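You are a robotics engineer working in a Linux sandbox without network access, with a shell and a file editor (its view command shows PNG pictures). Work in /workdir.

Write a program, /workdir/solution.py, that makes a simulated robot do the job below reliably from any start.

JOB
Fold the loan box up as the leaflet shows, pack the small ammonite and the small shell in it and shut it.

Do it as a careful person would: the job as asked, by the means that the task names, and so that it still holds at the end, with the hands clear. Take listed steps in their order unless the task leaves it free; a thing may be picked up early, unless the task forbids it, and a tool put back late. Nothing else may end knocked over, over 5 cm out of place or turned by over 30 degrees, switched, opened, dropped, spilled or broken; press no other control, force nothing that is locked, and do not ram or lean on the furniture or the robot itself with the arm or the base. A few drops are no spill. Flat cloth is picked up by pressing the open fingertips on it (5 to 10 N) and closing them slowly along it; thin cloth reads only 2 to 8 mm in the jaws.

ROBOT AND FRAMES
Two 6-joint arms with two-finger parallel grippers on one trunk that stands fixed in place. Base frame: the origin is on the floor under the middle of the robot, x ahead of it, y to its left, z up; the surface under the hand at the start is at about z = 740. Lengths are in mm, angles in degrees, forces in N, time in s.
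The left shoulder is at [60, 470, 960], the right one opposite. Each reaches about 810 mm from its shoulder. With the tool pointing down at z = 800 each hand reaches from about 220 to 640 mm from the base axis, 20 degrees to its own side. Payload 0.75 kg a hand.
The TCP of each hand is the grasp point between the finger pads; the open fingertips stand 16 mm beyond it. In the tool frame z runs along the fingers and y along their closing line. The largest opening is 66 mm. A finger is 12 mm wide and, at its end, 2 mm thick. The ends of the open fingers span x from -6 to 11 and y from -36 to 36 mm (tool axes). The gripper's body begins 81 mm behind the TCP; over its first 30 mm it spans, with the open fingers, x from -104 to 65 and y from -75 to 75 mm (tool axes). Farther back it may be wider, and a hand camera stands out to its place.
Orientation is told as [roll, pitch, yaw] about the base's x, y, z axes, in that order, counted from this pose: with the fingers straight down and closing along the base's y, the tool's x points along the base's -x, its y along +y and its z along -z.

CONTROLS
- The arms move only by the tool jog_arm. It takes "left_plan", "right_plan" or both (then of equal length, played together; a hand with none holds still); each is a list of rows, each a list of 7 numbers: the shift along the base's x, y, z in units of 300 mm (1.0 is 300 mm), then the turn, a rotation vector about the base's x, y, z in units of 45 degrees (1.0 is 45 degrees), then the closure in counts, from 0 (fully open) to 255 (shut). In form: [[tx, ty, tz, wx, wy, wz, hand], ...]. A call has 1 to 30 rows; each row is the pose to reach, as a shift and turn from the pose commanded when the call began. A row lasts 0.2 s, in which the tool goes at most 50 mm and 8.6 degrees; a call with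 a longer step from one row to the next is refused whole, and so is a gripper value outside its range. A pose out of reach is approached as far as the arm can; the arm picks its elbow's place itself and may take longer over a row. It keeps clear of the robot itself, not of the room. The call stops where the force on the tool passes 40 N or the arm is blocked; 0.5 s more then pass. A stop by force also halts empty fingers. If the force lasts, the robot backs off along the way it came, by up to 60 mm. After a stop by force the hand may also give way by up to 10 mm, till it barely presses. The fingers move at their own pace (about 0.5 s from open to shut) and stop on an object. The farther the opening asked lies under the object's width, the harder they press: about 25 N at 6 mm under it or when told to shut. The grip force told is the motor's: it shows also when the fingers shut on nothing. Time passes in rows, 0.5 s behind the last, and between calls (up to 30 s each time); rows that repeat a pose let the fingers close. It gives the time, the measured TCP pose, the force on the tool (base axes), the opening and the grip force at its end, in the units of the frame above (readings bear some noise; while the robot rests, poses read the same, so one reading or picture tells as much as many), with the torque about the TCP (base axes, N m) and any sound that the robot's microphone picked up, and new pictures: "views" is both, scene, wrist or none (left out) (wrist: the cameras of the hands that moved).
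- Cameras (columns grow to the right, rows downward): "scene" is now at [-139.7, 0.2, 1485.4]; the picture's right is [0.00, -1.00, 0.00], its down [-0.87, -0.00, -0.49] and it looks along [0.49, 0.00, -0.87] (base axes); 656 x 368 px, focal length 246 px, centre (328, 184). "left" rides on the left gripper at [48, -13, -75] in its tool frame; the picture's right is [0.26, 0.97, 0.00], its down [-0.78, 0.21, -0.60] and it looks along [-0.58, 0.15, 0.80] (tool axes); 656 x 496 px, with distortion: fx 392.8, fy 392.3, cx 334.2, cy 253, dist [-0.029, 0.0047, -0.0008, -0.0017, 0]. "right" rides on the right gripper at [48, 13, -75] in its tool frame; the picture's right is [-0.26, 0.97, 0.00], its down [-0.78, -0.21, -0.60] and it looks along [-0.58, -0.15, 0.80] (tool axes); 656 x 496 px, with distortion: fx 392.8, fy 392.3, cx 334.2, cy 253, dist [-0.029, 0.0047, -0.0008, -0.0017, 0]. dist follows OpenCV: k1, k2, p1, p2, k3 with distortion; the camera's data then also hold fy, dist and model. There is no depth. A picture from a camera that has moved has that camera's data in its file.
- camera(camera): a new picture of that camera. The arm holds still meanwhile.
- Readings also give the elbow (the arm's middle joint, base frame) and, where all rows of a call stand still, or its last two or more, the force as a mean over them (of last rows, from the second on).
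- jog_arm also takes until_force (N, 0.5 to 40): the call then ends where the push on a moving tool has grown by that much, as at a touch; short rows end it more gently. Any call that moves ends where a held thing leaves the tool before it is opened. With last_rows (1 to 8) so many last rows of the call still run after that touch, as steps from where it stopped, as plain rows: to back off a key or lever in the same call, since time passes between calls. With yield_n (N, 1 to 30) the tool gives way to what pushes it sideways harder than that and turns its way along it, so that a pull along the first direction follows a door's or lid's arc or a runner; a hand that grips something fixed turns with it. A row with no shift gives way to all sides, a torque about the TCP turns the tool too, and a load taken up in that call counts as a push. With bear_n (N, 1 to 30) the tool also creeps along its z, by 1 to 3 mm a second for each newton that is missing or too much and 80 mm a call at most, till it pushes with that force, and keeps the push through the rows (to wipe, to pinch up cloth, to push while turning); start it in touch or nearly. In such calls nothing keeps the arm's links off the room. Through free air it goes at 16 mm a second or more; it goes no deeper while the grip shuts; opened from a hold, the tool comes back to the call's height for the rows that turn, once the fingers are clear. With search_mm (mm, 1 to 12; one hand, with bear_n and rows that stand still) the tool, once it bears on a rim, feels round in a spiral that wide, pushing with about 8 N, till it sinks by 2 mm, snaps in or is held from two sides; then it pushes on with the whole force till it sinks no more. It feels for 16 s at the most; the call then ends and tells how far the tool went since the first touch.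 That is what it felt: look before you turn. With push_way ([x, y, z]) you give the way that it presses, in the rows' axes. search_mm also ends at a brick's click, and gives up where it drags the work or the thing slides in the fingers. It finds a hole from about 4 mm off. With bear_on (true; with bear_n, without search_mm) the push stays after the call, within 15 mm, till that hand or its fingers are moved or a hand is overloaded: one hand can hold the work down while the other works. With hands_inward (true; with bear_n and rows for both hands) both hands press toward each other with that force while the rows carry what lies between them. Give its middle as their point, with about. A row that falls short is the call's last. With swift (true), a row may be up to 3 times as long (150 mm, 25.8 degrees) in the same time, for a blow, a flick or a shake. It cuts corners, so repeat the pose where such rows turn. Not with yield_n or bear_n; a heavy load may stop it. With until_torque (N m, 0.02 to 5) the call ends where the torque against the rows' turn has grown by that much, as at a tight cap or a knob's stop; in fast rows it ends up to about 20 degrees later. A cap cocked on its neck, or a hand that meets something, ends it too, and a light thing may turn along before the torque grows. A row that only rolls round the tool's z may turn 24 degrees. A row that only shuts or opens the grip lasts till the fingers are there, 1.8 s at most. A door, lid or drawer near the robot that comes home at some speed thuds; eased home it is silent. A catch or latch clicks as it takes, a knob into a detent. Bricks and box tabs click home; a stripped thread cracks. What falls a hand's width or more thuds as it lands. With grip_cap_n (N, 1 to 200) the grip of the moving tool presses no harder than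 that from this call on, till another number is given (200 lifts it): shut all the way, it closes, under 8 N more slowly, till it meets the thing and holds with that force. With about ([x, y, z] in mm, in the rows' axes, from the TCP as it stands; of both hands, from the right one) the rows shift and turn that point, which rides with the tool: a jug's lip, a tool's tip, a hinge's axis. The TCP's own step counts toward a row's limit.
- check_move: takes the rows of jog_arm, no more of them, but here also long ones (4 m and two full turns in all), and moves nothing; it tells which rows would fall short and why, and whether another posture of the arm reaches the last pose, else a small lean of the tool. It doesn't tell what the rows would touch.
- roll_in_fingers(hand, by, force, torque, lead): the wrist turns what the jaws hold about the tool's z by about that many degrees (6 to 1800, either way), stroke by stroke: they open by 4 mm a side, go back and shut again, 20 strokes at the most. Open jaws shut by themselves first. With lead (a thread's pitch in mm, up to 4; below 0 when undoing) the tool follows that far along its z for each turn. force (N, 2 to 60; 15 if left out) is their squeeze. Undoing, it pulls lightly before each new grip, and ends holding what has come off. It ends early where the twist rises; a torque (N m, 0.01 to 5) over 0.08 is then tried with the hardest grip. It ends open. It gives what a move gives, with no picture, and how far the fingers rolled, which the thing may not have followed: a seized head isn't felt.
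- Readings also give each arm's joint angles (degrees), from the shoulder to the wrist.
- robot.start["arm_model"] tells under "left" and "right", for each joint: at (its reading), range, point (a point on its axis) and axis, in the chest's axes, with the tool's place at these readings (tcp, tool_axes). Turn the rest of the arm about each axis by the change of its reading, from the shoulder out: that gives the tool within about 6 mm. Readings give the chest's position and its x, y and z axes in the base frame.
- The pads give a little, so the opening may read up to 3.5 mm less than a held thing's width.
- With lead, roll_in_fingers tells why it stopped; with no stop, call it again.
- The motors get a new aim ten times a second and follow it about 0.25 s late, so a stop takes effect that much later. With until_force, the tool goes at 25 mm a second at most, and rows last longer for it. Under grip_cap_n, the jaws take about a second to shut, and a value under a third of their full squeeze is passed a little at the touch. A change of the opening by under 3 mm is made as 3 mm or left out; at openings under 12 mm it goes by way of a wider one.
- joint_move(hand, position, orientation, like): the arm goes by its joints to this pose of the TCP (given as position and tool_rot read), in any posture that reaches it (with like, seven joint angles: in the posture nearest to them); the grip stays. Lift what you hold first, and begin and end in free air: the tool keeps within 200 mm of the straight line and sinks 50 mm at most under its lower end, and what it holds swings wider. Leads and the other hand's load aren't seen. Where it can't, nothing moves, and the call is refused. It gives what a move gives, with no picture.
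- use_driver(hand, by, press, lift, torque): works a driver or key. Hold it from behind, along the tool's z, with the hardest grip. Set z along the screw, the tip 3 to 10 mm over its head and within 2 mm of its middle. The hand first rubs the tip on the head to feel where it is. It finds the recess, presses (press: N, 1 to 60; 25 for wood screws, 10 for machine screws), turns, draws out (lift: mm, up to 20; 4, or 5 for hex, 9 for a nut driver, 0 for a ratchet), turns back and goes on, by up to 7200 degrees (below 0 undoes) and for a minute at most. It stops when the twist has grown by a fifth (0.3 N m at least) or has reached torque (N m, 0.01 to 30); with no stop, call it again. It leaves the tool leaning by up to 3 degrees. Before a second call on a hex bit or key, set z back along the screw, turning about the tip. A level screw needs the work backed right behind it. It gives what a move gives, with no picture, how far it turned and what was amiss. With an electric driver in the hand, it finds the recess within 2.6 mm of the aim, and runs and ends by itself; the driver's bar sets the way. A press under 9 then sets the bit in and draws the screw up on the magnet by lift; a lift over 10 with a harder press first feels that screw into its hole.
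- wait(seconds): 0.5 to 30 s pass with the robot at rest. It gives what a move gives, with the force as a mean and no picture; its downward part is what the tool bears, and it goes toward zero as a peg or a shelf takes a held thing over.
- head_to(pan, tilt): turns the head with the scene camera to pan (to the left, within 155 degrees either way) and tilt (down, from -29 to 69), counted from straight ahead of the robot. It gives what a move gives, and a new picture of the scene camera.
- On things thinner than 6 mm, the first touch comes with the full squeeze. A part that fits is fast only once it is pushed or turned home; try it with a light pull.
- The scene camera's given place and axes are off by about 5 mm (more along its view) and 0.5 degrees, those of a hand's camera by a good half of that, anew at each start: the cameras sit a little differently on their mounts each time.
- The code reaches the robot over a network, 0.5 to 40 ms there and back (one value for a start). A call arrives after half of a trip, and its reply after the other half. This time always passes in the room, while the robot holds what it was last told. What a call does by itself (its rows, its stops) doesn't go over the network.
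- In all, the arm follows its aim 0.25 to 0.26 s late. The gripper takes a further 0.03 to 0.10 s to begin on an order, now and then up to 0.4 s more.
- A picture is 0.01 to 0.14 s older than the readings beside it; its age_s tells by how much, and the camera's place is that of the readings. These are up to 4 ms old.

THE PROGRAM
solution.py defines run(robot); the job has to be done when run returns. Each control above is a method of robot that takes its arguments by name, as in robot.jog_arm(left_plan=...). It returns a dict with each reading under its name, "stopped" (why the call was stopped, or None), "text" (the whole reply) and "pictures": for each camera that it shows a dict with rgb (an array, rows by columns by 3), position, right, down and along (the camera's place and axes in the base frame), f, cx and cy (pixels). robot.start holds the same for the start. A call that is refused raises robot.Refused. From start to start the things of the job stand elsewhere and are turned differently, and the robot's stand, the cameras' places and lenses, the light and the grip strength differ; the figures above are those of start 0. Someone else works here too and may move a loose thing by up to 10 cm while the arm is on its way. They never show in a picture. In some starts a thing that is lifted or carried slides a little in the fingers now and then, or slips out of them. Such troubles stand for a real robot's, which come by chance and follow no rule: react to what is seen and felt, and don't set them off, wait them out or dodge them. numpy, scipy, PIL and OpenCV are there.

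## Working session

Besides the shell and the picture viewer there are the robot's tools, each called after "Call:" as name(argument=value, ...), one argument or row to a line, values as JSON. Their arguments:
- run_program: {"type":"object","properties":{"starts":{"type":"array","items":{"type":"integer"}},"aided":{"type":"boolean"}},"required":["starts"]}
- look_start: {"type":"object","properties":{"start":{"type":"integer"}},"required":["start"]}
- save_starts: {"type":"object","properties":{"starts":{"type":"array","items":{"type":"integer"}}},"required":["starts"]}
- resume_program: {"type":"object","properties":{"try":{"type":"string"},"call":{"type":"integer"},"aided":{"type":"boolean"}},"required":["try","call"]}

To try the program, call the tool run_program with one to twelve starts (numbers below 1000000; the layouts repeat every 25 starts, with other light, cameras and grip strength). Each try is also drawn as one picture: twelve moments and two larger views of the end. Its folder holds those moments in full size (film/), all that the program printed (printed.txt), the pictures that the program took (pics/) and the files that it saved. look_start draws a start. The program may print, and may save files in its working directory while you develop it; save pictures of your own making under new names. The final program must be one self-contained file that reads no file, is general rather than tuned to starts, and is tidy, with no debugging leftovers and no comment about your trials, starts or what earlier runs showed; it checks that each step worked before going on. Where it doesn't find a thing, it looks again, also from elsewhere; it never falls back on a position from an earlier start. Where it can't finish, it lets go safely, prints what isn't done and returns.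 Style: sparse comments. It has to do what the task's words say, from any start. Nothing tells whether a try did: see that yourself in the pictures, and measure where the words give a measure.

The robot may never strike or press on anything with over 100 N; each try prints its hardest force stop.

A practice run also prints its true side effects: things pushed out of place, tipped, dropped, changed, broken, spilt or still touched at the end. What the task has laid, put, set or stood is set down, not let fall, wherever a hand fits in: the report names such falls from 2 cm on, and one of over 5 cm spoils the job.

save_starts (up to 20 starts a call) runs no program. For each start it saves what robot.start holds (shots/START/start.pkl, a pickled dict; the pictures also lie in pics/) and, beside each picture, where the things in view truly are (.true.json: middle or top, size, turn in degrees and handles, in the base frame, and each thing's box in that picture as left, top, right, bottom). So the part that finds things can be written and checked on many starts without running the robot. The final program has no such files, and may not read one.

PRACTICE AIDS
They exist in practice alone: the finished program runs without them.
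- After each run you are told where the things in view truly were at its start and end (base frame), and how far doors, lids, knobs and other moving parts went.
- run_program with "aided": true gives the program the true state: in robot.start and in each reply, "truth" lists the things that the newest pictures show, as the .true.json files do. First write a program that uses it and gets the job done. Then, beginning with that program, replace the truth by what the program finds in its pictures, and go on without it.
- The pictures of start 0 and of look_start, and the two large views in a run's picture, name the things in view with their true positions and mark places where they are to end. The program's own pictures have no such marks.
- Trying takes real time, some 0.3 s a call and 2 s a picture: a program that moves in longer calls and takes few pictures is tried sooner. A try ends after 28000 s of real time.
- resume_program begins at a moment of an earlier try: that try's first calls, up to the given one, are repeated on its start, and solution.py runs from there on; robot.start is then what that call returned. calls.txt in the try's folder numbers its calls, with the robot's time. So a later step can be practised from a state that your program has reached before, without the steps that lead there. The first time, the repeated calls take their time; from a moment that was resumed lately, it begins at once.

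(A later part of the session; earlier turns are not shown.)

```bash
cd /workdir && ls && ls src dev && wc -l src/*.py dev/*.py && cat src/a_kin.py src/b_box.py
```

```text
__pycache__
dev
m.png
m2.png
mosaic.png
pics
runs
shots
solution.py
src
start0
dev:
ba.py
bacams.pkl
base.py
cal1.pkl
cal8.pkl
calib.py
cat.py
collect.py
dbg.py
exp.py
exp_click.py
exp_lid0.py
exp_roll.py
exp_wings.py
fake.py
geo.py
hull.py
kin.py
lib.py
mk.sh
mosaic.py
ops.py
stiff.py
t.py
top.py
truepose.npy

src:
a_kin.py
b_box.py
c_vision.py
d_rig.py
e_space.py
  107 src/a_kin.py
   92 src/b_box.py
  242 src/c_vision.py
  161 src/d_rig.py
   48 src/e_space.py
   54 dev/ba.py
   26 dev/base.py
   33 dev/calib.py
    6 dev/cat.py
   32 dev/collect.py
   39 dev/dbg.py
   20 dev/exp.py
   20 dev/exp_click.py
   30 dev/exp_lid0.py
   29 dev/exp_roll.py
   18 dev/exp_wings.py
   29 dev/fake.py
   31 dev/geo.py
   18 dev/hull.py
   27 dev/kin.py
    4 dev/lib.py
   60 dev/mosaic.py
  122 dev/ops.py
   26 dev/stiff.py
    4 dev/t.py
   18 dev/top.py
 1296 total
"""Folds the loan box, packs the two fossils and shuts it. Lengths in mm, forces in N."""
import cv2
import numpy as np
from scipy.ndimage import map_coordinates
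from scipy.spatial.transform import Rotation

TABLE = 740.0
HANDS = ("left", "right")
X, Y, Z = np.eye(3)
rad, deg = np.radians, np.degrees


class Trouble(Exception):
    """A step cannot be finished."""


def vec(*v):
    return np.array(v, float)


def unit(v):
    return v / np.linalg.norm(v, axis=-1, keepdims=True)


def rot(w):
    return cv2.Rodrigues(np.asarray(w, float))[0]


def rotvec(R):
    return Rotation.from_matrix(R).as_rotvec()


def angle_between(A, B):
    return np.arccos(np.clip(((A * B).sum() - 1) / 2, -1, 1))


def wrap(a):
    return (a + np.pi) % (2 * np.pi) - np.pi


# ---------------------------------------------------------------- kinematics

SIDE = {"left": -1, "right": 1}
UPPER_ARM, ELBOW_BEND, FOREARM, HAND = 305.94, np.arctan2(60, 300), 300.0, 199.7
WRIST_TO_TOOL = np.array([[0, 0, 1.0], [0, 1, 0], [-1, 0, 0]])
DOWN = np.diag([-1.0, 1, -1])


def shoulder(hand):
    return vec(60, -470 * SIDE[hand], 960)


def chain(hand, q):
    """TCP, tool axes, and a point on and the direction of each joint's axis."""
    s, top = SIDE[hand], shoulder(hand)
    waist = rot(Z * s * q[0])
    elbow = top + waist @ rot(Y * (q[1] + ELBOW_BEND)) @ Z * UPPER_ARM
    fore = waist @ rot(Y * (q[1] + q[2] - np.pi / 2))
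    wrist = elbow + fore[:, 0] * FOREARM
    rolled = fore @ rot(X * s * q[3])
    pitched = rolled @ rot(Y * q[4])
    R = pitched @ rot(X * s * q[5]) @ WRIST_TO_TOOL
    points = np.array([top, top, elbow, wrist, wrist, wrist])
    axes = np.array([s * Z, waist[:, 1], waist[:, 1], s * fore[:, 0], rolled[:, 1], s * pitched[:, 0]])
    return wrist + R[:, 2] * HAND, R, points, axes


def forward(hand, q):
    return chain(hand, q)[:2]


def inverse(hand, p, R):
    """Joint angles for a pose; beyond reach, those of the stretched arm."""
    s = SIDE[hand]
    d = p - R[:, 2] * HAND - shoulder(hand)
    azimuth, span = np.arctan2(d[1], d[0]), min(np.linalg.norm(d), UPPER_ARM + FOREARM - 0.1)
    lift = np.arccos((UPPER_ARM ** 2 + span ** 2 - FOREARM ** 2) / (2 * UPPER_ARM * span))
    bend = np.arccos((UPPER_ARM ** 2 + FOREARM ** 2 - span ** 2) / (2 * UPPER_ARM * FOREARM))
    q1 = np.arctan2(np.hypot(d[0], d[1]), d[2]) - lift - ELBOW_BEND
    q2 = np.pi - bend + ELBOW_BEND
    M = (rot(Z * azimuth) @ rot(Y * (q1 + q2 - np.pi / 2))).T @ R @ WRIST_TO_TOOL.T
    return vec(s * azimuth, q1, q2, s * np.arctan2(M[1, 0], -M[2, 0]),
               np.arccos(np.clip(M[0, 0], -1, 1)), s * np.arctan2(M[0, 1], M[0, 2]))


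def jacobian(hand, q):
    p, _, points, axes = chain(hand, q)
    return np.vstack([np.cross(axes, p - points).T, axes.T])


def weight_torques(hand, q):
    _, R, points, axes = chain(hand, q)
    links = ((0.8, points[1:3].mean(0), 2), (0.75, points[2:4].mean(0), 3), (0.9, points[3] + R @ vec(-15, 0, 90), 6))
    return sum((axes * np.cross(at - points, -9.81e-3 * kg * Z)).sum(1) * (np.arange(6) < n) for kg, at, n in links)


def read_pose(reply, hand):
    R = Rotation.from_euler("xyz", reply[hand + "_tool_rot"], degrees=True).as_matrix() @ DOWN
    return vec(*reply[hand + "_position"]), R


def tool_axes(pointing, closing):
    z = unit(vec(*pointing))
    y = unit(vec(*closing) - z * (z @ closing))
    return np.column_stack([np.cross(y, z), y, z])


# ---------------------------------------------------------------- the box
# Box frame: origin in the middle of the floor panel, x to its right side, y to its lid.

CARD = 3.0
HALF_X, HALF_Y, WALL = 81.5, 69.1, 49.2
FRONT_TOP, INNER_TOP, INNER_END = -118.2, -124.9, -172.3
LID_ROOT, LID_END, FLAP_END = 118.1, 246.1, 287.9
EAR_ROOT, WING_ROOT, WING_END = 65.7, 77.1, 118.4


class Panel:
    """A convex piece of the blank. Its outline starts and ends on its hinge; `cut` marks the free edges."""

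    def __init__(self, parent, pivot, outward, outline, cut, marks=()):
        self.parent = parent
        self.pivot = vec(*pivot, 0)
        self.outward = vec(*outward, 0)
        self.axis = np.cross(self.outward, Z)
        self.outline = np.array([(*p, 0) for p in outline], float)
        along = np.roll(self.outline, -1, 0) - self.outline
        self.normals = unit(np.cross(along, Z))
        self.normals *= np.sign(((self.outline - self.outline.mean(0)) * self.normals).sum(1))[:, None]
        edges = [(self.outline[i], self.outline[i] + along[i], self.normals[i]) for i in cut]
        edges += [(vec(*a, 0), vec(*b, 0), vec(*n, 0)) for a, b, n in marks]
        spots = []
        for a, b, n in edges:
            length = np.linalg.norm(b - a)
            spots += [(a + (b - a) * s / length, n) for s in np.linspace(2, length - 2, max(2, int(length / 3)))]
        self.rim, self.rim_normals = np.array(spots).reshape(-1, 2, 3).transpose(1, 0, 2)


def box_panels():
    def both(half):
        return half + [(-x, y) for x, y in reversed(half)]

    slots = [((s * 27, y), (s * 63, y), (0, n)) for s in (1, -1) for y, n in ((-60.3, -1), (-64.8, 1))]
    tabs = [((s * a, y), (s * b, y), (0, -1)) for s in (1, -1)
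            for a, b, y in ((0, 27, INNER_END), (29.5, 60.5, -175.3), (63, 76, INNER_END))]
    panels = {
        "floor": Panel(None, (0, 0), (0, 0), both([(HALF_X, -HALF_Y), (HALF_X, HALF_Y)]), (), slots),
        "front": Panel("floor", (0, -HALF_Y), (0, -1), both([(83.2, -HALF_Y), (83.2, FRONT_TOP)]), (0, 2)),
        "top": Panel("front", (0, FRONT_TOP), (0, -1), both([(79.2, FRONT_TOP), (78.9, INNER_TOP)]), (0, 2)),
        "inner": Panel("top", (0, INNER_TOP), (0, -1), both([(78.9, INNER_TOP), (76.1, INNER_END)]), (0, 2), tabs),
        "back": Panel("floor", (0, HALF_Y), (0, 1), both([(81.7, HALF_Y), (81.7, LID_ROOT)]), (0, 2)),
        "lid": Panel("back", (0, LID_ROOT), (0, 1), both([(77.9, LID_ROOT), (77.9, LID_END)]), ()),
        "flap": Panel("lid", (0, LID_END), (0, 1), both([(72.8, LID_END), (60.8, FLAP_END)]), (0, 1, 2)),
    }
    wing = [(WING_ROOT, 124.9), (85.4, 126.6), (93.7, 132.2), (102.2, 141.6), (110.6, 154.7),
            (WING_END, 170.3), (WING_END, 224.6), (WING_ROOT, 240.7)]
    for s, name in ((1, "right"), (-1, "left")):
        def mirrored(outline):
            return [(s * x, y) for x, y in outline]

        panels[name + " side"] = Panel("floor", (s * HALF_X, 0), (s, 0), mirrored(
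            [(HALF_X, -66.3), (130.9, -66.3), (130.9, 66.3), (HALF_X, 66.3)]), (1,))
        for t, end, reach in ((-1, "front", 125.9), (1, "back", 122.7)):
            ear = [(85, EAR_ROOT), (85, reach), (119, reach), (129, reach - 20.2), (129, EAR_ROOT)]
            panels[f"{name} {end} ear"] = Panel(name + " side", (s * 106.7, t * EAR_ROOT), (0, t),
                                                mirrored([(x, t * y) for x, y in ear]), range(4))
        panels[name + " wing"] = Panel("lid", (s * WING_ROOT, 182.3), (s, 0), mirrored(wing), range(7))
    return panels


PANELS = box_panels()
HINGES = [name for name in PANELS if name != "floor"]


def panel_frames(angles, origin=np.zeros(3), axes=np.eye(3)):
    """For each panel, (R, t) that takes a point of the flat blank to where it is."""
    frames = {"floor": (axes, origin)}
    for name in HINGES:
        panel = PANELS[name]
        R, t = frames[panel.parent]
        fold = rot(panel.axis * angles.get(name, 0.0))
        frames[name] = (R @ fold, t + R @ (panel.pivot - fold @ panel.pivot))
    return frames


def hidden(points, owner, eye, frames):
    """Which points a panel other than their own hides from the eye."""
    out = np.zeros(len(points), bool)
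    for i, (name, (R, t)) in enumerate(frames.items()):
        panel = PANELS[name]
        e, p = (eye - t) @ R, (points - t) @ R
        for face in (-CARD / 2, CARD / 2):
            crosses = ((e[2] - face) * (p[:, 2] - face) < 0) & (np.abs(p[:, 2]) > CARD / 2 + 0.3) & (owner != i)
            hit = e + (p[crosses] - e) * ((e[2] - face) / (e[2] - p[crosses, 2]))[:, None]
            inside = (((hit[:, None] - panel.outline) * panel.normals).sum(2) < 1.0).all(1)
            out[np.flatnonzero(crosses)[inside]] = True
    return out
```

```bash
cd /workdir && cat src/d_rig.py src/e_space.py
```

```text
# ---------------------------------------------------------------- moving

OPEN = 66.0
TIP_Z, TIP_X = 16.2, (-1.5, 8.5)
STIFFNESS = vec(110, 240, 220, 30, 90, 20)  # N m per radian
JOINT_LOW, JOINT_HIGH = rad([-100, -60, 24, -150, 14, -168]), rad([100, 67, 165, 150, 118, 168])


class Pose:
    """Where a hand is truly to be, with its opening and the force it is to exert."""

    def __init__(self, p, R, gap=OPEN, push=(0, 0, 0)):
        self.p, self.R, self.gap, self.push = vec(*p), R, gap, vec(*push)

    def shifted(self, by=(0, 0, 0), gap=None, push=(0, 0, 0)):
        return Pose(self.p + by, self.R, self.gap if gap is None else gap, push)

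    def toward(self, other, share):
        return Pose(self.p + (other.p - self.p) * share, rot(rotvec(other.R @ self.R.T) * share) @ self.R,
                    self.gap + (other.gap - self.gap) * share, self.push + (other.push - self.push) * share)


class Servo:
    """Learns how far each joint of an arm lags its command by friction and weight, and commands that much more."""

    def __init__(self, hand, reply):
        self.hand = hand
        self.q = inverse(hand, *read_pose(reply, hand))
        self.friction, self.sag, self.trim = rad([0.2, 0.7, 0.48, 0.17, 0.15, 0.35]), rad([0, 0.16, 0.14, 0.7, 0, 0.7]), np.zeros(6)
        self.P = np.diag(np.r_[np.zeros(6), rad([0.08, 0.2, 0.15, 0.08, 0.1, 0.12]), rad([0, 0.04, 0.08, 0.4, 0.3, 0.5]), np.zeros(6)] ** 2)
        self.way = np.zeros(6)
        self.aim = forward(hand, self.q - self.sag * weight_torques(hand, self.q))
        self.P[:6, :6] = np.diag(np.r_[3, 3, 4, rad([0.5, 0.5, 0.5])] ** 2)

    def reset(self, reply):
        self.aim, self.way = read_pose(reply, self.hand), np.zeros(6)
        self.P[:6, :] = self.P[:, :6] = 0
        self.P[:6, :6] = np.diag(np.r_[3, 3, 6, rad([0.7, 0.7, 0.7])] ** 2)

    def commands(self, joints, poses, at):
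        """What to command, row by row, to pass through these joint angles."""
        aims = []
        self.sliding = np.zeros(6)
        for q, pose in zip(joints, poses):
            moves = np.abs(q - at) > rad(0.06)
            self.way = np.where(moves, np.sign(q - at), self.way)
            self.sliding = np.where(moves, np.where(self.sliding * self.way < 0, 0, self.sliding) + q - at, self.sliding)
            at = np.where(moves, q, at)
            load = jacobian(self.hand, q)[:3].T @ pose.push / 1000 / STIFFNESS
            aim = q + self.way * self.friction - self.sag * weight_torques(self.hand, q) + self.trim + load
            aims.append(Pose(*forward(self.hand, aim), pose.gap))
        return aims

    def rows(self, aims):
        (p, R), self.aim = self.aim, (aims[-1].p, aims[-1].R)
        return [[*((a.p - p) / 300).tolist(), *(deg(rotvec(a.R @ R.T)) / 45).tolist(),
                 float(np.clip(255 * (1 - a.gap / OPEN), 0, 255))] for a in aims]

    def learn(self, q):
        """Takes in where a move through free air ended."""
        p, R = self.aim
        weight, moved = weight_torques(self.hand, q), min(1.0, np.linalg.norm(q - self.q))
        self.trim *= 1 - moved
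        fade = np.r_[np.ones(18), np.full(6, 1 - moved)]
        self.P = self.P * fade * fade[:, None] + np.diag(np.r_[np.zeros(18), np.full(6, rad(0.1) ** 2 * (2 * moved + 0.05))])
        commanded = inverse(self.hand, p, R)
        turn = np.eye(6)
        turn[3:, 3:] = R
        use = np.abs(self.sliding) > rad(0.1)
        H = np.hstack([-np.linalg.pinv(jacobian(self.hand, commanded)) @ turn, np.diag(self.way), -np.diag(weight), np.eye(6)])[use]
        miss = (commanded - q - self.way * self.friction + self.sag * weight - self.trim)[use]
        spread = H @ self.P @ H.T
        noise = rad(0.08) ** 2
        noise = noise + np.maximum(0, miss ** 2 / 4 - np.diag(spread) - noise)
        gain = self.P @ H.T @ np.linalg.inv(spread + np.diag(noise))
        change = gain @ miss
        self.P = self.P - gain @ H @ self.P
        self.aim = p + change[:3], R @ rot(change[3:6])
        self.friction = np.maximum(self.friction + change[6:12], rad(0.03))
        self.sag, self.trim = self.sag + change[12:18], self.trim + change[18:]


class Rig:
    """The robot, moved in true coordinates."""

    def __init__(self, robot):
        self.robot, self.reply = robot, robot.start
        self.world = World(robot.start)
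        self.servo = {hand: Servo(hand, robot.start) for hand in HANDS}
        self.goal = {hand: self.pose(hand) for hand in HANDS}

    def pose(self, hand):
        return Pose(*self.world.tool(hand, self.servo[hand].q), self.reply[hand + "_finger_gap"])

    def force(self, hand):
        return vec(*self.reply[hand + "_contact_force"])

    def play(self, paths, free=True, **options):
        """Plays one pose per row; tells whether all rows ran."""
        count, aims, rows = max(map(len, paths.values())), {}, {hand: [] for hand in paths}
        for hand, path in paths.items():
            servo, path = self.servo[hand], path + path[-1:] * (count - len(path))
            last, *joints = [self.world.joints(hand, s.p, s.R) for s in (self.goal[hand], *path)]
            aims[hand] = [Pose(*servo.aim, path[0].gap), *servo.commands(joints, path, servo.q if free else last)]
            self.goal[hand] = path[-1]
        for i in range(count):
            n = 1 + int(max(max(np.linalg.norm(a[i + 1].p - a[i].p) / 49, deg(angle_between(a[i + 1].R, a[i].R)) / 8.4)
                            for a in aims.values()))
            for hand, a in aims.items():
                rows[hand] += [a[i].toward(a[i + 1], (k + 1) / n) for k in range(n)]
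        count = max(map(len, rows.values()))
        for first in range(0, count, 30):
            plans = {hand + "_plan": self.servo[hand].rows(rows[hand][first:first + 30]) for hand in paths}
            self.reply = self.robot.jog_arm(**plans, **options)
            stopped = self.reply["stopped"] or "out of reach" in self.reply["text"]
            for hand, servo in self.servo.items():
                q = inverse(hand, *read_pose(self.reply, hand))
                if hand in paths and stopped:
                    servo.reset(self.reply)
                elif hand in paths and free and first + 30 >= count:
                    servo.learn(q)
                servo.q = q
            if stopped:
                self.goal.update({hand: self.pose(hand).shifted(gap=self.goal[hand].gap) for hand in paths})
                return False
        return True

    def between(self, hand, a, b, step):
        """Rows along a straight line, turning the tool the way the joints can."""
        qa, qb = self.world.joints(hand, a.p, a.R), self.world.joints(hand, b.p, b.R)
        turns = [forward(hand, qa + (qb - qa) * s)[1] for s in np.linspace(0, 1, 5)]
        turn = sum(np.linalg.norm(rotvec(A @ B.T)) for A, B in zip(turns, turns[1:]))
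        n = int(max(1, np.ceil(np.linalg.norm(b.p - a.p) / step), np.ceil(deg(turn) / min(5.5, step / 2)), np.ceil(abs(b.gap - a.gap) / 22)))
        poses = [a.toward(b, (i + 1) / n) for i in range(n)]
        if turn > rad(45):
            for i, pose in enumerate(poses):
                pose.R = self.world.tool(hand, qa + (qb - qa) * (i + 1) / n)[1]
        return poses

    def path(self, hand, poses, step):
        return [s for a, b in zip([self.goal[hand], *poses], poses) for s in self.between(hand, a, b, step)]

    def move(self, hand, *poses, step=30.0, free=True, **options):
        return self.play({hand: self.path(hand, poses, step)}, free, **options)

    def settle(self, hand, within=0.8, tries=4):
        for _ in range(tries):
            if np.linalg.norm(self.pose(hand).p - self.goal[hand].p) < within:
                break
            self.play({hand: [self.goal[hand]]})

    def view(self, name):
        return View(name, self.robot.camera(camera=name), self.reply)


def tip(R, gap=0.0, finger=0):
    """From the TCP to the lowest corner of a fingertip (finger: its sign along the tool's y)."""
    share = np.clip(0.5 - 3 * R[2, 0], 0, 1)
    return R @ vec(TIP_X[0] + (TIP_X[1] - TIP_X[0]) * share, finger * gap / 2, TIP_Z)


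# ---------------------------------------------------------------- keeping clear

class Blocks:
    """Boxes, given by opposite corners in one frame."""

    def __init__(self, corners, origin=np.zeros(3), axes=np.eye(3)):
        corners = np.array(corners, float).reshape(-1, 2, 3)
        self.middle, self.half = corners.mean(1), np.abs(corners[:, 1] - corners[:, 0]) / 2
        self.origin, self.axes = origin, axes

    def distance(self, points):
        beyond = np.abs(((points - self.origin) @ self.axes)[:, None] - self.middle) - self.half
        return (np.linalg.norm(np.maximum(beyond, 0), axis=2) + np.minimum(beyond.max(2), 0)).min()


BODY = [((-36, -78, -102), (28, 78, -71)), ((-112, -25, -135), (0, 25, -96)),
        ((28, -26, -100), (65, 26, -67)), ((-27, -27, -215), (27, 27, -100))]
FINGER = [((-3, 0, 2), (10, 6, 16)), ((-9, 0, -15), (14, 13, 2)), ((-18, 0, -32), (20, 20, -15)),
          ((-27, 0, -71), (27, 27, -32))]


def edge_points(corners, spacing=16):
    points = []
    for low, high in corners:
        lines = [np.linspace(a, b, int((b - a) / spacing) + 2) for a, b in zip(low, high)]
        grid = np.stack(np.meshgrid(*lines), -1).reshape(-1, 3)
        points.append(grid[((grid == low) | (grid == high)).sum(1) >= 2])
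    return np.vstack(points)


BODY_POINTS, FINGER_POINTS = edge_points(BODY), edge_points(FINGER)


def hand_points(pose):
    finger = FINGER_POINTS + Y * pose.gap / 2
    return pose.p + np.vstack([BODY_POINTS, finger, finger * (1, -1, 1)]) @ pose.R.T


def hand_blocks(pose):
    finger = np.array(FINGER) + Y * pose.gap / 2
    return Blocks([*BODY, *finger, *finger * (1, -1, 1)], pose.p, pose.R)


def hands_apart(a, b):
    return min(hand_blocks(a).distance(hand_points(b)), hand_blocks(b).distance(hand_points(a)))


PLATFORM = Blocks([((-300, -560, 0), (190, 560, 833))])
```

```bash
cd /workdir && cat dev/dbg.py dev/ops.py dev/mk.sh
```

```text
import pickle
np.set_printoptions(precision=1,suppress=True,linewidth=200)
class Spy:
    def __init__(s,robot): s.r=robot; s.start=robot.start; s.Refused=robot.Refused; s.log=[]; s.n=0; s.truth={}; s.see(robot.start)
    def see(s,r):
        for t in r.get('truth') or []: s.truth[t['name']]=t
        s.fresh={t['name'] for t in r.get('truth') or []}
    def __getattr__(s,name):
        def f(**kw):
            r=getattr(s.r,name)(**kw); s.n+=1; s.see(r); s.log.append((name,kw,r))
            odd=[l for l in r['text'].split('\n') if not l.startswith(('left_','right_','time','chest','head','left joints','right joints','stops so far'))]
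            if odd and odd!=['taken'] and odd!=['']: print(f'   [{s.n}]',' | '.join(odd)[:330])
            return r
        return f
    def folds(s,all=False):
        return {n[9:].replace('right ','r').replace('left ','l'):round(t['now']) for n,t in s.truth.items() if 'now' in t and n.startswith('loan') and (all or n in s.fresh) and abs(t['now'])>.6}
    def box(s):
        t=s.truth.get('loan box'); return (t['centre'],t['yaw'],t['tilt']) if t else (0,0,0)
def save_state(rig,spy,name):
    pickle.dump(dict(world=rig.world.__dict__,servo={h:s.__dict__ for h,s in rig.servo.items()},goal={h:g.__dict__ for h,g in rig.goal.items()}),open(name+'.pkl','wb')); print('STATE',name,'call',spy.n)
def load_state(rig,path):
    d=pickle.load(open(path,'rb')); rig.world.__dict__.update(d['world'])
    for h in HANDS: rig.servo[h].__dict__.update(d['servo'][h]); rig.goal[h].__dict__.update(d['goal'][h])
def lean(az,tilt,closing):
    a,t=rad(az),rad(tilt); return tool_axes((np.sin(t)*np.cos(a),np.sin(t)*np.sin(a),-np.cos(t)),vec(*closing))
def resume(robot,path):
    spy=Spy(robot); rig=Rig.__new__(Rig); rig.robot=spy; rig.reply=robot.start
    rig.world=World.__new__(World); rig.servo={h:Servo.__new__(Servo) for h in HANDS}; rig.goal={h:Pose.__new__(Pose) for h in HANDS}
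    load_state(rig,'/workdir/runs/'+path+'.pkl'); return spy,rig
def fresh(robot,cal='cal1'):
    spy=Spy(robot); rig=Rig(spy); rig.world.x,rig.world.P=pickle.load(open(f'/workdir/dev/{cal}.pkl','rb'))
    rig.goal={h:rig.pose(h) for h in HANDS}; return spy,rig
def natural(w,hand,p,R):
    """of the two ways round, the one with the wrist less rolled"""
    return min((R,R@rot(Z*np.pi)),key=lambda A: abs(w.joints(hand,p,A)[5]+w.joints(hand,p,A)[3]*np.cos(w.joints(hand,p,A)[4])))
def travel(rig,hand,pose,height=860,above=25):
    a=rig.goal[hand]; up=lambda s: s.shifted(Z*max(0,height-s.p[2]))
    rig.move(hand,up(a),up(pose),pose.shifted(Z*above),step=40)
PARK={'left':Pose((320,330,950),DOWN),'right':Pose((320,-400,950),DOWN)}
class Crease:
    def __init__(self, world, name, along=0.0):
        panel = PANELS[name]
        R, t = world.frames()[panel.parent]
        self.out, self.up = R @ panel.outward, R[:, 2]
        self.axis = np.cross(self.out, self.up)
        self.origin = t + R @ panel.pivot + along * self.axis
    def ray(self, a): return self.out * np.cos(rad(a)) + self.up * np.sin(rad(a))
    def at(self, r, a): return self.origin + r * self.ray(a)
class Finger:
    def __init__(s,hand,R,outward=None):
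        s.hand,s.R=hand,R; s.which=0 if outward is None else np.sign(R[:,1]@outward)
    def at(s,p,push=(0,0,0),gap=OPEN):
        gap=gap*abs(s.which); return Pose(p-tip(s.R,gap,s.which),s.R,gap,push)
class Lab:
    def __init__(s,spy,rig):
        s.spy,s.rig,s.w=spy,rig,rig.world; s.held=None; play=rig.play; s.least=[99,99,99]; s.q=np.zeros((0,6))
        def checked(paths,*a,**k):
            for h,path in paths.items():
                o=rig.goal[[x for x in HANDS if x!=h][0]]
                for p in path:
                    q=s.w.joints(h,p.p,p.R); q=q+jacobian(h,q)[:3].T@p.push/1000/STIFFNESS
                    s.q=np.vstack([s.q,deg(q)]); s.least=np.minimum(s.least,[hands_apart(p,o),PLATFORM.distance(hand_points(p)),deg(min((q-JOINT_LOW).min(),(JOINT_HIGH-q).min()))])
            return play(paths,*a,**k)
        rig.play=checked
    def loc(s,p): o,B=s.w.box(); return (p-o)@B
    def show(s,tag,f=None):
        t=''
        if f: p=s.rig.pose(f.hand); t=f"tip {s.loc(p.p+tip(p.R,p.gap,f.which))} F {s.rig.force(f.hand)@s.w.box()[1]}"
        print(tag,t,s.news(),*s.spy.box(),*([s.least] if min(s.least)<(12 if type(s.spy.r).__name__!="Fake" else 30) else []),*([s.q.min(0).round(),s.q.max(0).round()] if s.least[2]<0 else [])); s.least=[99,99,99]; s.q=np.zeros((0,6))
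    def news(s):
        now=s.spy.folds(True); old=getattr(s,'old',{}); s.old=now
        return ' '.join(f'{k}={now.get(k,0)}' for k in {**old,**now} if now.get(k,0)!=old.get(k,0))
    def truth(s,spread=1.0):
        names={'front':'front wall','top':'wall top','inner':'inner wall','back':'back wall','flap':'lid flap','left wing':'left lid wing','right wing':'right lid wing'}
        for n in HINGES:
            t=s.spy.truth.get('loan box '+names.get(n,n))
            if t: s.w.assume_fold(n,t['now'],spread if abs(t['now'])>1 else .3)
    def look(s,hand,spread=3):
        v=s.rig.view(hand); s.truth(); b=s.w.x[BOX]; s.w.assume_box(b[0],b[1],b[5],spread); s.w.quality=(0,0)
        print('look',s.w.update(v),*s.w.quality,s.w.x[BOX][:2],round(deg(s.w.x[BOX][5]),1),*s.spy.box())
    def posture(s,hand,p,toward,leaning,closing,camera=None):
        z=toward*np.sin(rad(leaning))-Z*np.cos(rad(leaning)); R=natural(s.w,hand,p,tool_axes(z,closing))
        return R@rot(Z*np.pi) if camera is not None and R[:,0]@toward*camera<0 else R
    def hold(s,hand,x,y,leaning=40,force=20,height=830,camera=None):
        o,B=s.w.box(); p=o+B@vec(x,y,1.5); f=Finger(hand,s.posture(hand,p,Y*SIDE[hand],leaning,X,camera))
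        travel(s.rig,hand,f.at(p),height,6); s.rig.settle(hand,1.5)
        s.rig.move(hand,f.at(p,-force*Z),step=3,free=False); s.held=(f,p,force)
    def brace(s,back=0*Z): f,p,force=s.held; return f.at(p,-force*Z+back)
    def rehold(s,x,y):
        f,p,force=s.held; o,B=s.w.box(); q=o+B@vec(x,y,1.5)
        s.rig.move(f.hand,f.at(p),f.at(p+Z*10),f.at(q+Z*10),f.at(q),f.at(q,-force*Z),step=6,free=False); s.held=(f,q,force)
    def holding(s,hand,force=20):
        g=s.rig.goal[hand]; s.held=(Finger(hand,g.R),g.p+tip(g.R),force)
    def shift(s,x,y):
        f,p,force=s.held; o,B=s.w.box(); d=vec(x,y,o[2])-o
        s.rig.move(f.hand,f.at(p,-10*Z),f.at(p+d*.1,-10*Z+unit(d)*2.6),f.at(p+d,-10*Z+unit(d)*2.6),f.at(p+d,-force*Z),step=6,free=False)
        g=s.rig.pose(f.hand); q=g.p+tip(g.R); s.held=(f,vec(q[0],q[1],p[2]),force); s.rig.move(f.hand,s.brace(),free=False)
        s.w.assume_box(*(o+q-p)[:2],s.w.x[BOX][5],5); s.show('shifted',f)
    def release(s):
        f,p,_=s.held; s.rig.move(f.hand,f.at(p),f.at(p+Z*30),step=8,free=False); s.held=None
    def drag(s,x,y,yaw,spots):
        o,B=s.w.box(); o2,B2=vec(x,y,o[2]),rot(Z*yaw); fs={}
        for h,at in spots.items():
            fs[h]=f=Finger(h,s.posture(h,o,Y*SIDE[h],25,X)); travel(s.rig,h,f.at(o+B@vec(*at,1.5)),830,6)
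        def at(k,force,dz=0): 
            Bk=rot(rotvec(B2@B.T)*k)@B; return {h:fs[h].at(o+(o2-o)*k+Bk@vec(*a,1.5+dz),-force*Z) for h,a in spots.items()}
        n=int(max(np.linalg.norm(at(1,0)[h].p-at(0,0)[h].p) for h in spots)/6)+2
        rows=[at(0,0,3),at(0,0),at(0,5),at(0,10),at(0,10)]+[at(k,10) for k in np.linspace(0,1,n)]+[at(1,10),at(1,5),at(1,0),at(1,0,5),at(1,0,15),at(1,0,35)]
        s.rig.play({h:[r[h] for r in rows] for h in spots},free=False); s.w.assume_box(x,y,yaw,6); s.show('dragged')
    def edge_finger(s,hand,c,leaning=20,tilt=9,camera=None):
        along=c.axis*np.sign(c.axis@(c.origin-shoulder(hand)))
        return Finger(hand,rot(-c.axis*rad(tilt))@s.posture(hand,c.origin,along,leaning,c.out,camera),c.out)
    def lift(s,f,c,L,radial,up,to=45):
        rig,h,H=s.rig,f.hand,s.held[0].hand
        travel(rig,h,f.at(c.at(L+8,0)+Z*4),830,0); rig.settle(h)
        e=lambda a,push,dz,lift=0,r=L: f.at(c.at(r,a)+Z*dz,lift*c.ray(a+90)-push*c.ray(a))
        rig.play({h:[e(0,0,-3,r=L+6)]*2+[e(0,4,-3)]*2},free=False); s.show('in',f)
        arc=[e(0,radial*k,-3) for k in (.55,.85,1)]+[e(a,radial,-1,up*min(1,a/15)) for a in range(3,to+1,3)]
        rig.play({h:arc,H:[s.brace(c.out*radial*k) for k in (.2,.4,.55)]},free=False); s.show('arc',f)
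        rig.play({h:[e(to,radial*k,0,up*.75) for k in (.65,.3,0)]+[e(to-5,0,0,r=L+13)]*2,H:[s.brace(c.out*radial*k) for k in (.35,.15,0)]},free=False)
        rig.move(h,f.at(c.at(L+12,0)+Z*5),step=10); s.show('beside',f)
    def ride(s,f,c,L,a,force,r):
        if a>60:
            g=Finger(f.hand,rot(-c.axis*rad(np.interp(a,(90,140),(0,getattr(f,'extra',0)))))@f.R,c.out)
            return g.at(c.at(r,a)-c.ray(a+90)*1.5,c.ray(a+90)*force,np.interp(a,(60,90,130),(OPEN,40,14)))
        depth=min(L-r,L*np.sin(rad(a))-3)
        return f.at(c.at(L,a)+f.R[:,2]*0-c.ray(80)*depth,c.ray(155)*force/np.sin(rad(min(90,a+25))))
    def sweep(s,f,c,L,a0,a1,force,r):
        s.rig.move(f.hand,*[s.ride(f,c,L,a,force,r) for a in np.linspace(a0,a1,int(abs(a1-a0)/10)+2)],step=8,free=False); s.show(a1,f)
    def back(s,f,c,L,a0,a1,r):
        s.rig.move(f.hand,*[s.ride(f,c,L,a,0,r) for a in np.linspace(a0,a1,int(abs(a1-a0)/10)+2)],step=8,free=False)
        s.rig.move(f.hand,s.rig.goal[f.hand].shifted(Z*45))
    def ear(s,hand,name,flip,to=150,wait=20,r=36):
        side=PANELS[name].parent; was=s.w.angle(side); s.w.assume_fold(side,85,0); c=Crease(s.w,name); s.w.assume_fold(side,was,1)
        down=-c.axis*np.sign(c.axis[2]); R=tool_axes(down,c.up)
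        if (R[:,0]@c.out>0)==flip: R=R@rot(Z*np.pi)
        def at(a,gap=0): A=rot(c.axis*rad(a))@R; return Pose(c.at(r,a)-A@vec(3.5,0,TIP_Z),A,gap)
        print('q6',[round(deg(s.w.joints(hand,at(a).p,at(a).R)[5])) for a in (0,to)])
        f=Finger(hand,R)
        travel(s.rig,hand,at(0,40),850,35); s.rig.settle(hand,1.5); s.rig.move(hand,at(0,40),step=10)
        s.rig.play({hand:[at(0)]*6},free=False,grip_cap_n=16); print('gap',s.rig.reply[hand+'_finger_gap'],end=' '); s.show('grip',f)
        for a0,a1 in ((0,90),(90,to)):
            s.rig.play({hand:[at(a) for a in np.linspace(a0,a1,int((a1-a0)/7)+2)[1:]]},free=False); print('gap',s.rig.reply[hand+'_finger_gap'],end=' '); s.show(a1,f)
        s.spy.wait(seconds=wait)
        s.rig.play({hand:[at(a) for a in np.linspace(to,88,10)]+[at(88,30)]*3},free=False,grip_cap_n=200); s.rig.move(hand,s.rig.goal[hand].shifted(Z*50)); s.show('rest')
    def need(s,name,least):
        if type(s.spy.r).__name__!='Fake' and s.spy.truth['loan box '+name]['now']<least: raise SystemExit
    def roll_pose(s,hand,c,beta,force=0,squeeze=0,rho=32):
        way=lambda b: c.ray(90+b)
        p=c.at(49.1,90)+6.7*way(beta/2)+rho*way(beta)-1.5*way(beta+90)
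        tilt=np.interp(beta,(90,150),(25,0)); R=rot(-c.axis*rad(tilt))@s.posture(hand,c.origin,X,0,c.out)
        f=Finger(hand,R,-c.out); u=-(p-c.origin)@c.out
        gap=min(OPEN,(u+1.5)/np.cos(rad(tilt)))-squeeze if beta>=90 else np.interp(beta,(30,90),(60,43))
        return f,f.at(p,way(beta+90)*force,gap)
    def carry(s,h,x,y,yaw):
        rig=s.rig; o,B=s.w.box(); R=s.posture(h,o,X,0,B[:,1]); at=vec(0,-65.8,22)
        a=Finger(h,R).at(o+B@at); B2=rot(Z*yaw); b=Finger(h,B2@B.T@R).at(vec(x,y,o[2])+B2@at)
        travel(rig,h,a.shifted(gap=36),850,40); rig.move(h,a.shifted(gap=36),step=12); rig.settle(h,1.5)
        rig.play({h:[a]*5},free=False); p=rig.pose(h); rig.move(h,b,step=10); rig.settle(h,1.5); q=rig.pose(h)
        rig.play({h:[b.shifted(gap=36)]*4},free=False); rig.move(h,b.shifted(Z*60,36))
        T=q.R@p.R.T; n=q.p+T@(o-p.p); s.w.assume_box(n[0],n[1],s.w.x[BOX][5]+rotvec(T)[2],3); s.show('carried')
#!/bin/bash
cd /workdir; cat src/*.py dev/dbg.py dev/ops.py dev/${1:-exp}.py > solution.py; python3 -m py_compile solution.py
```

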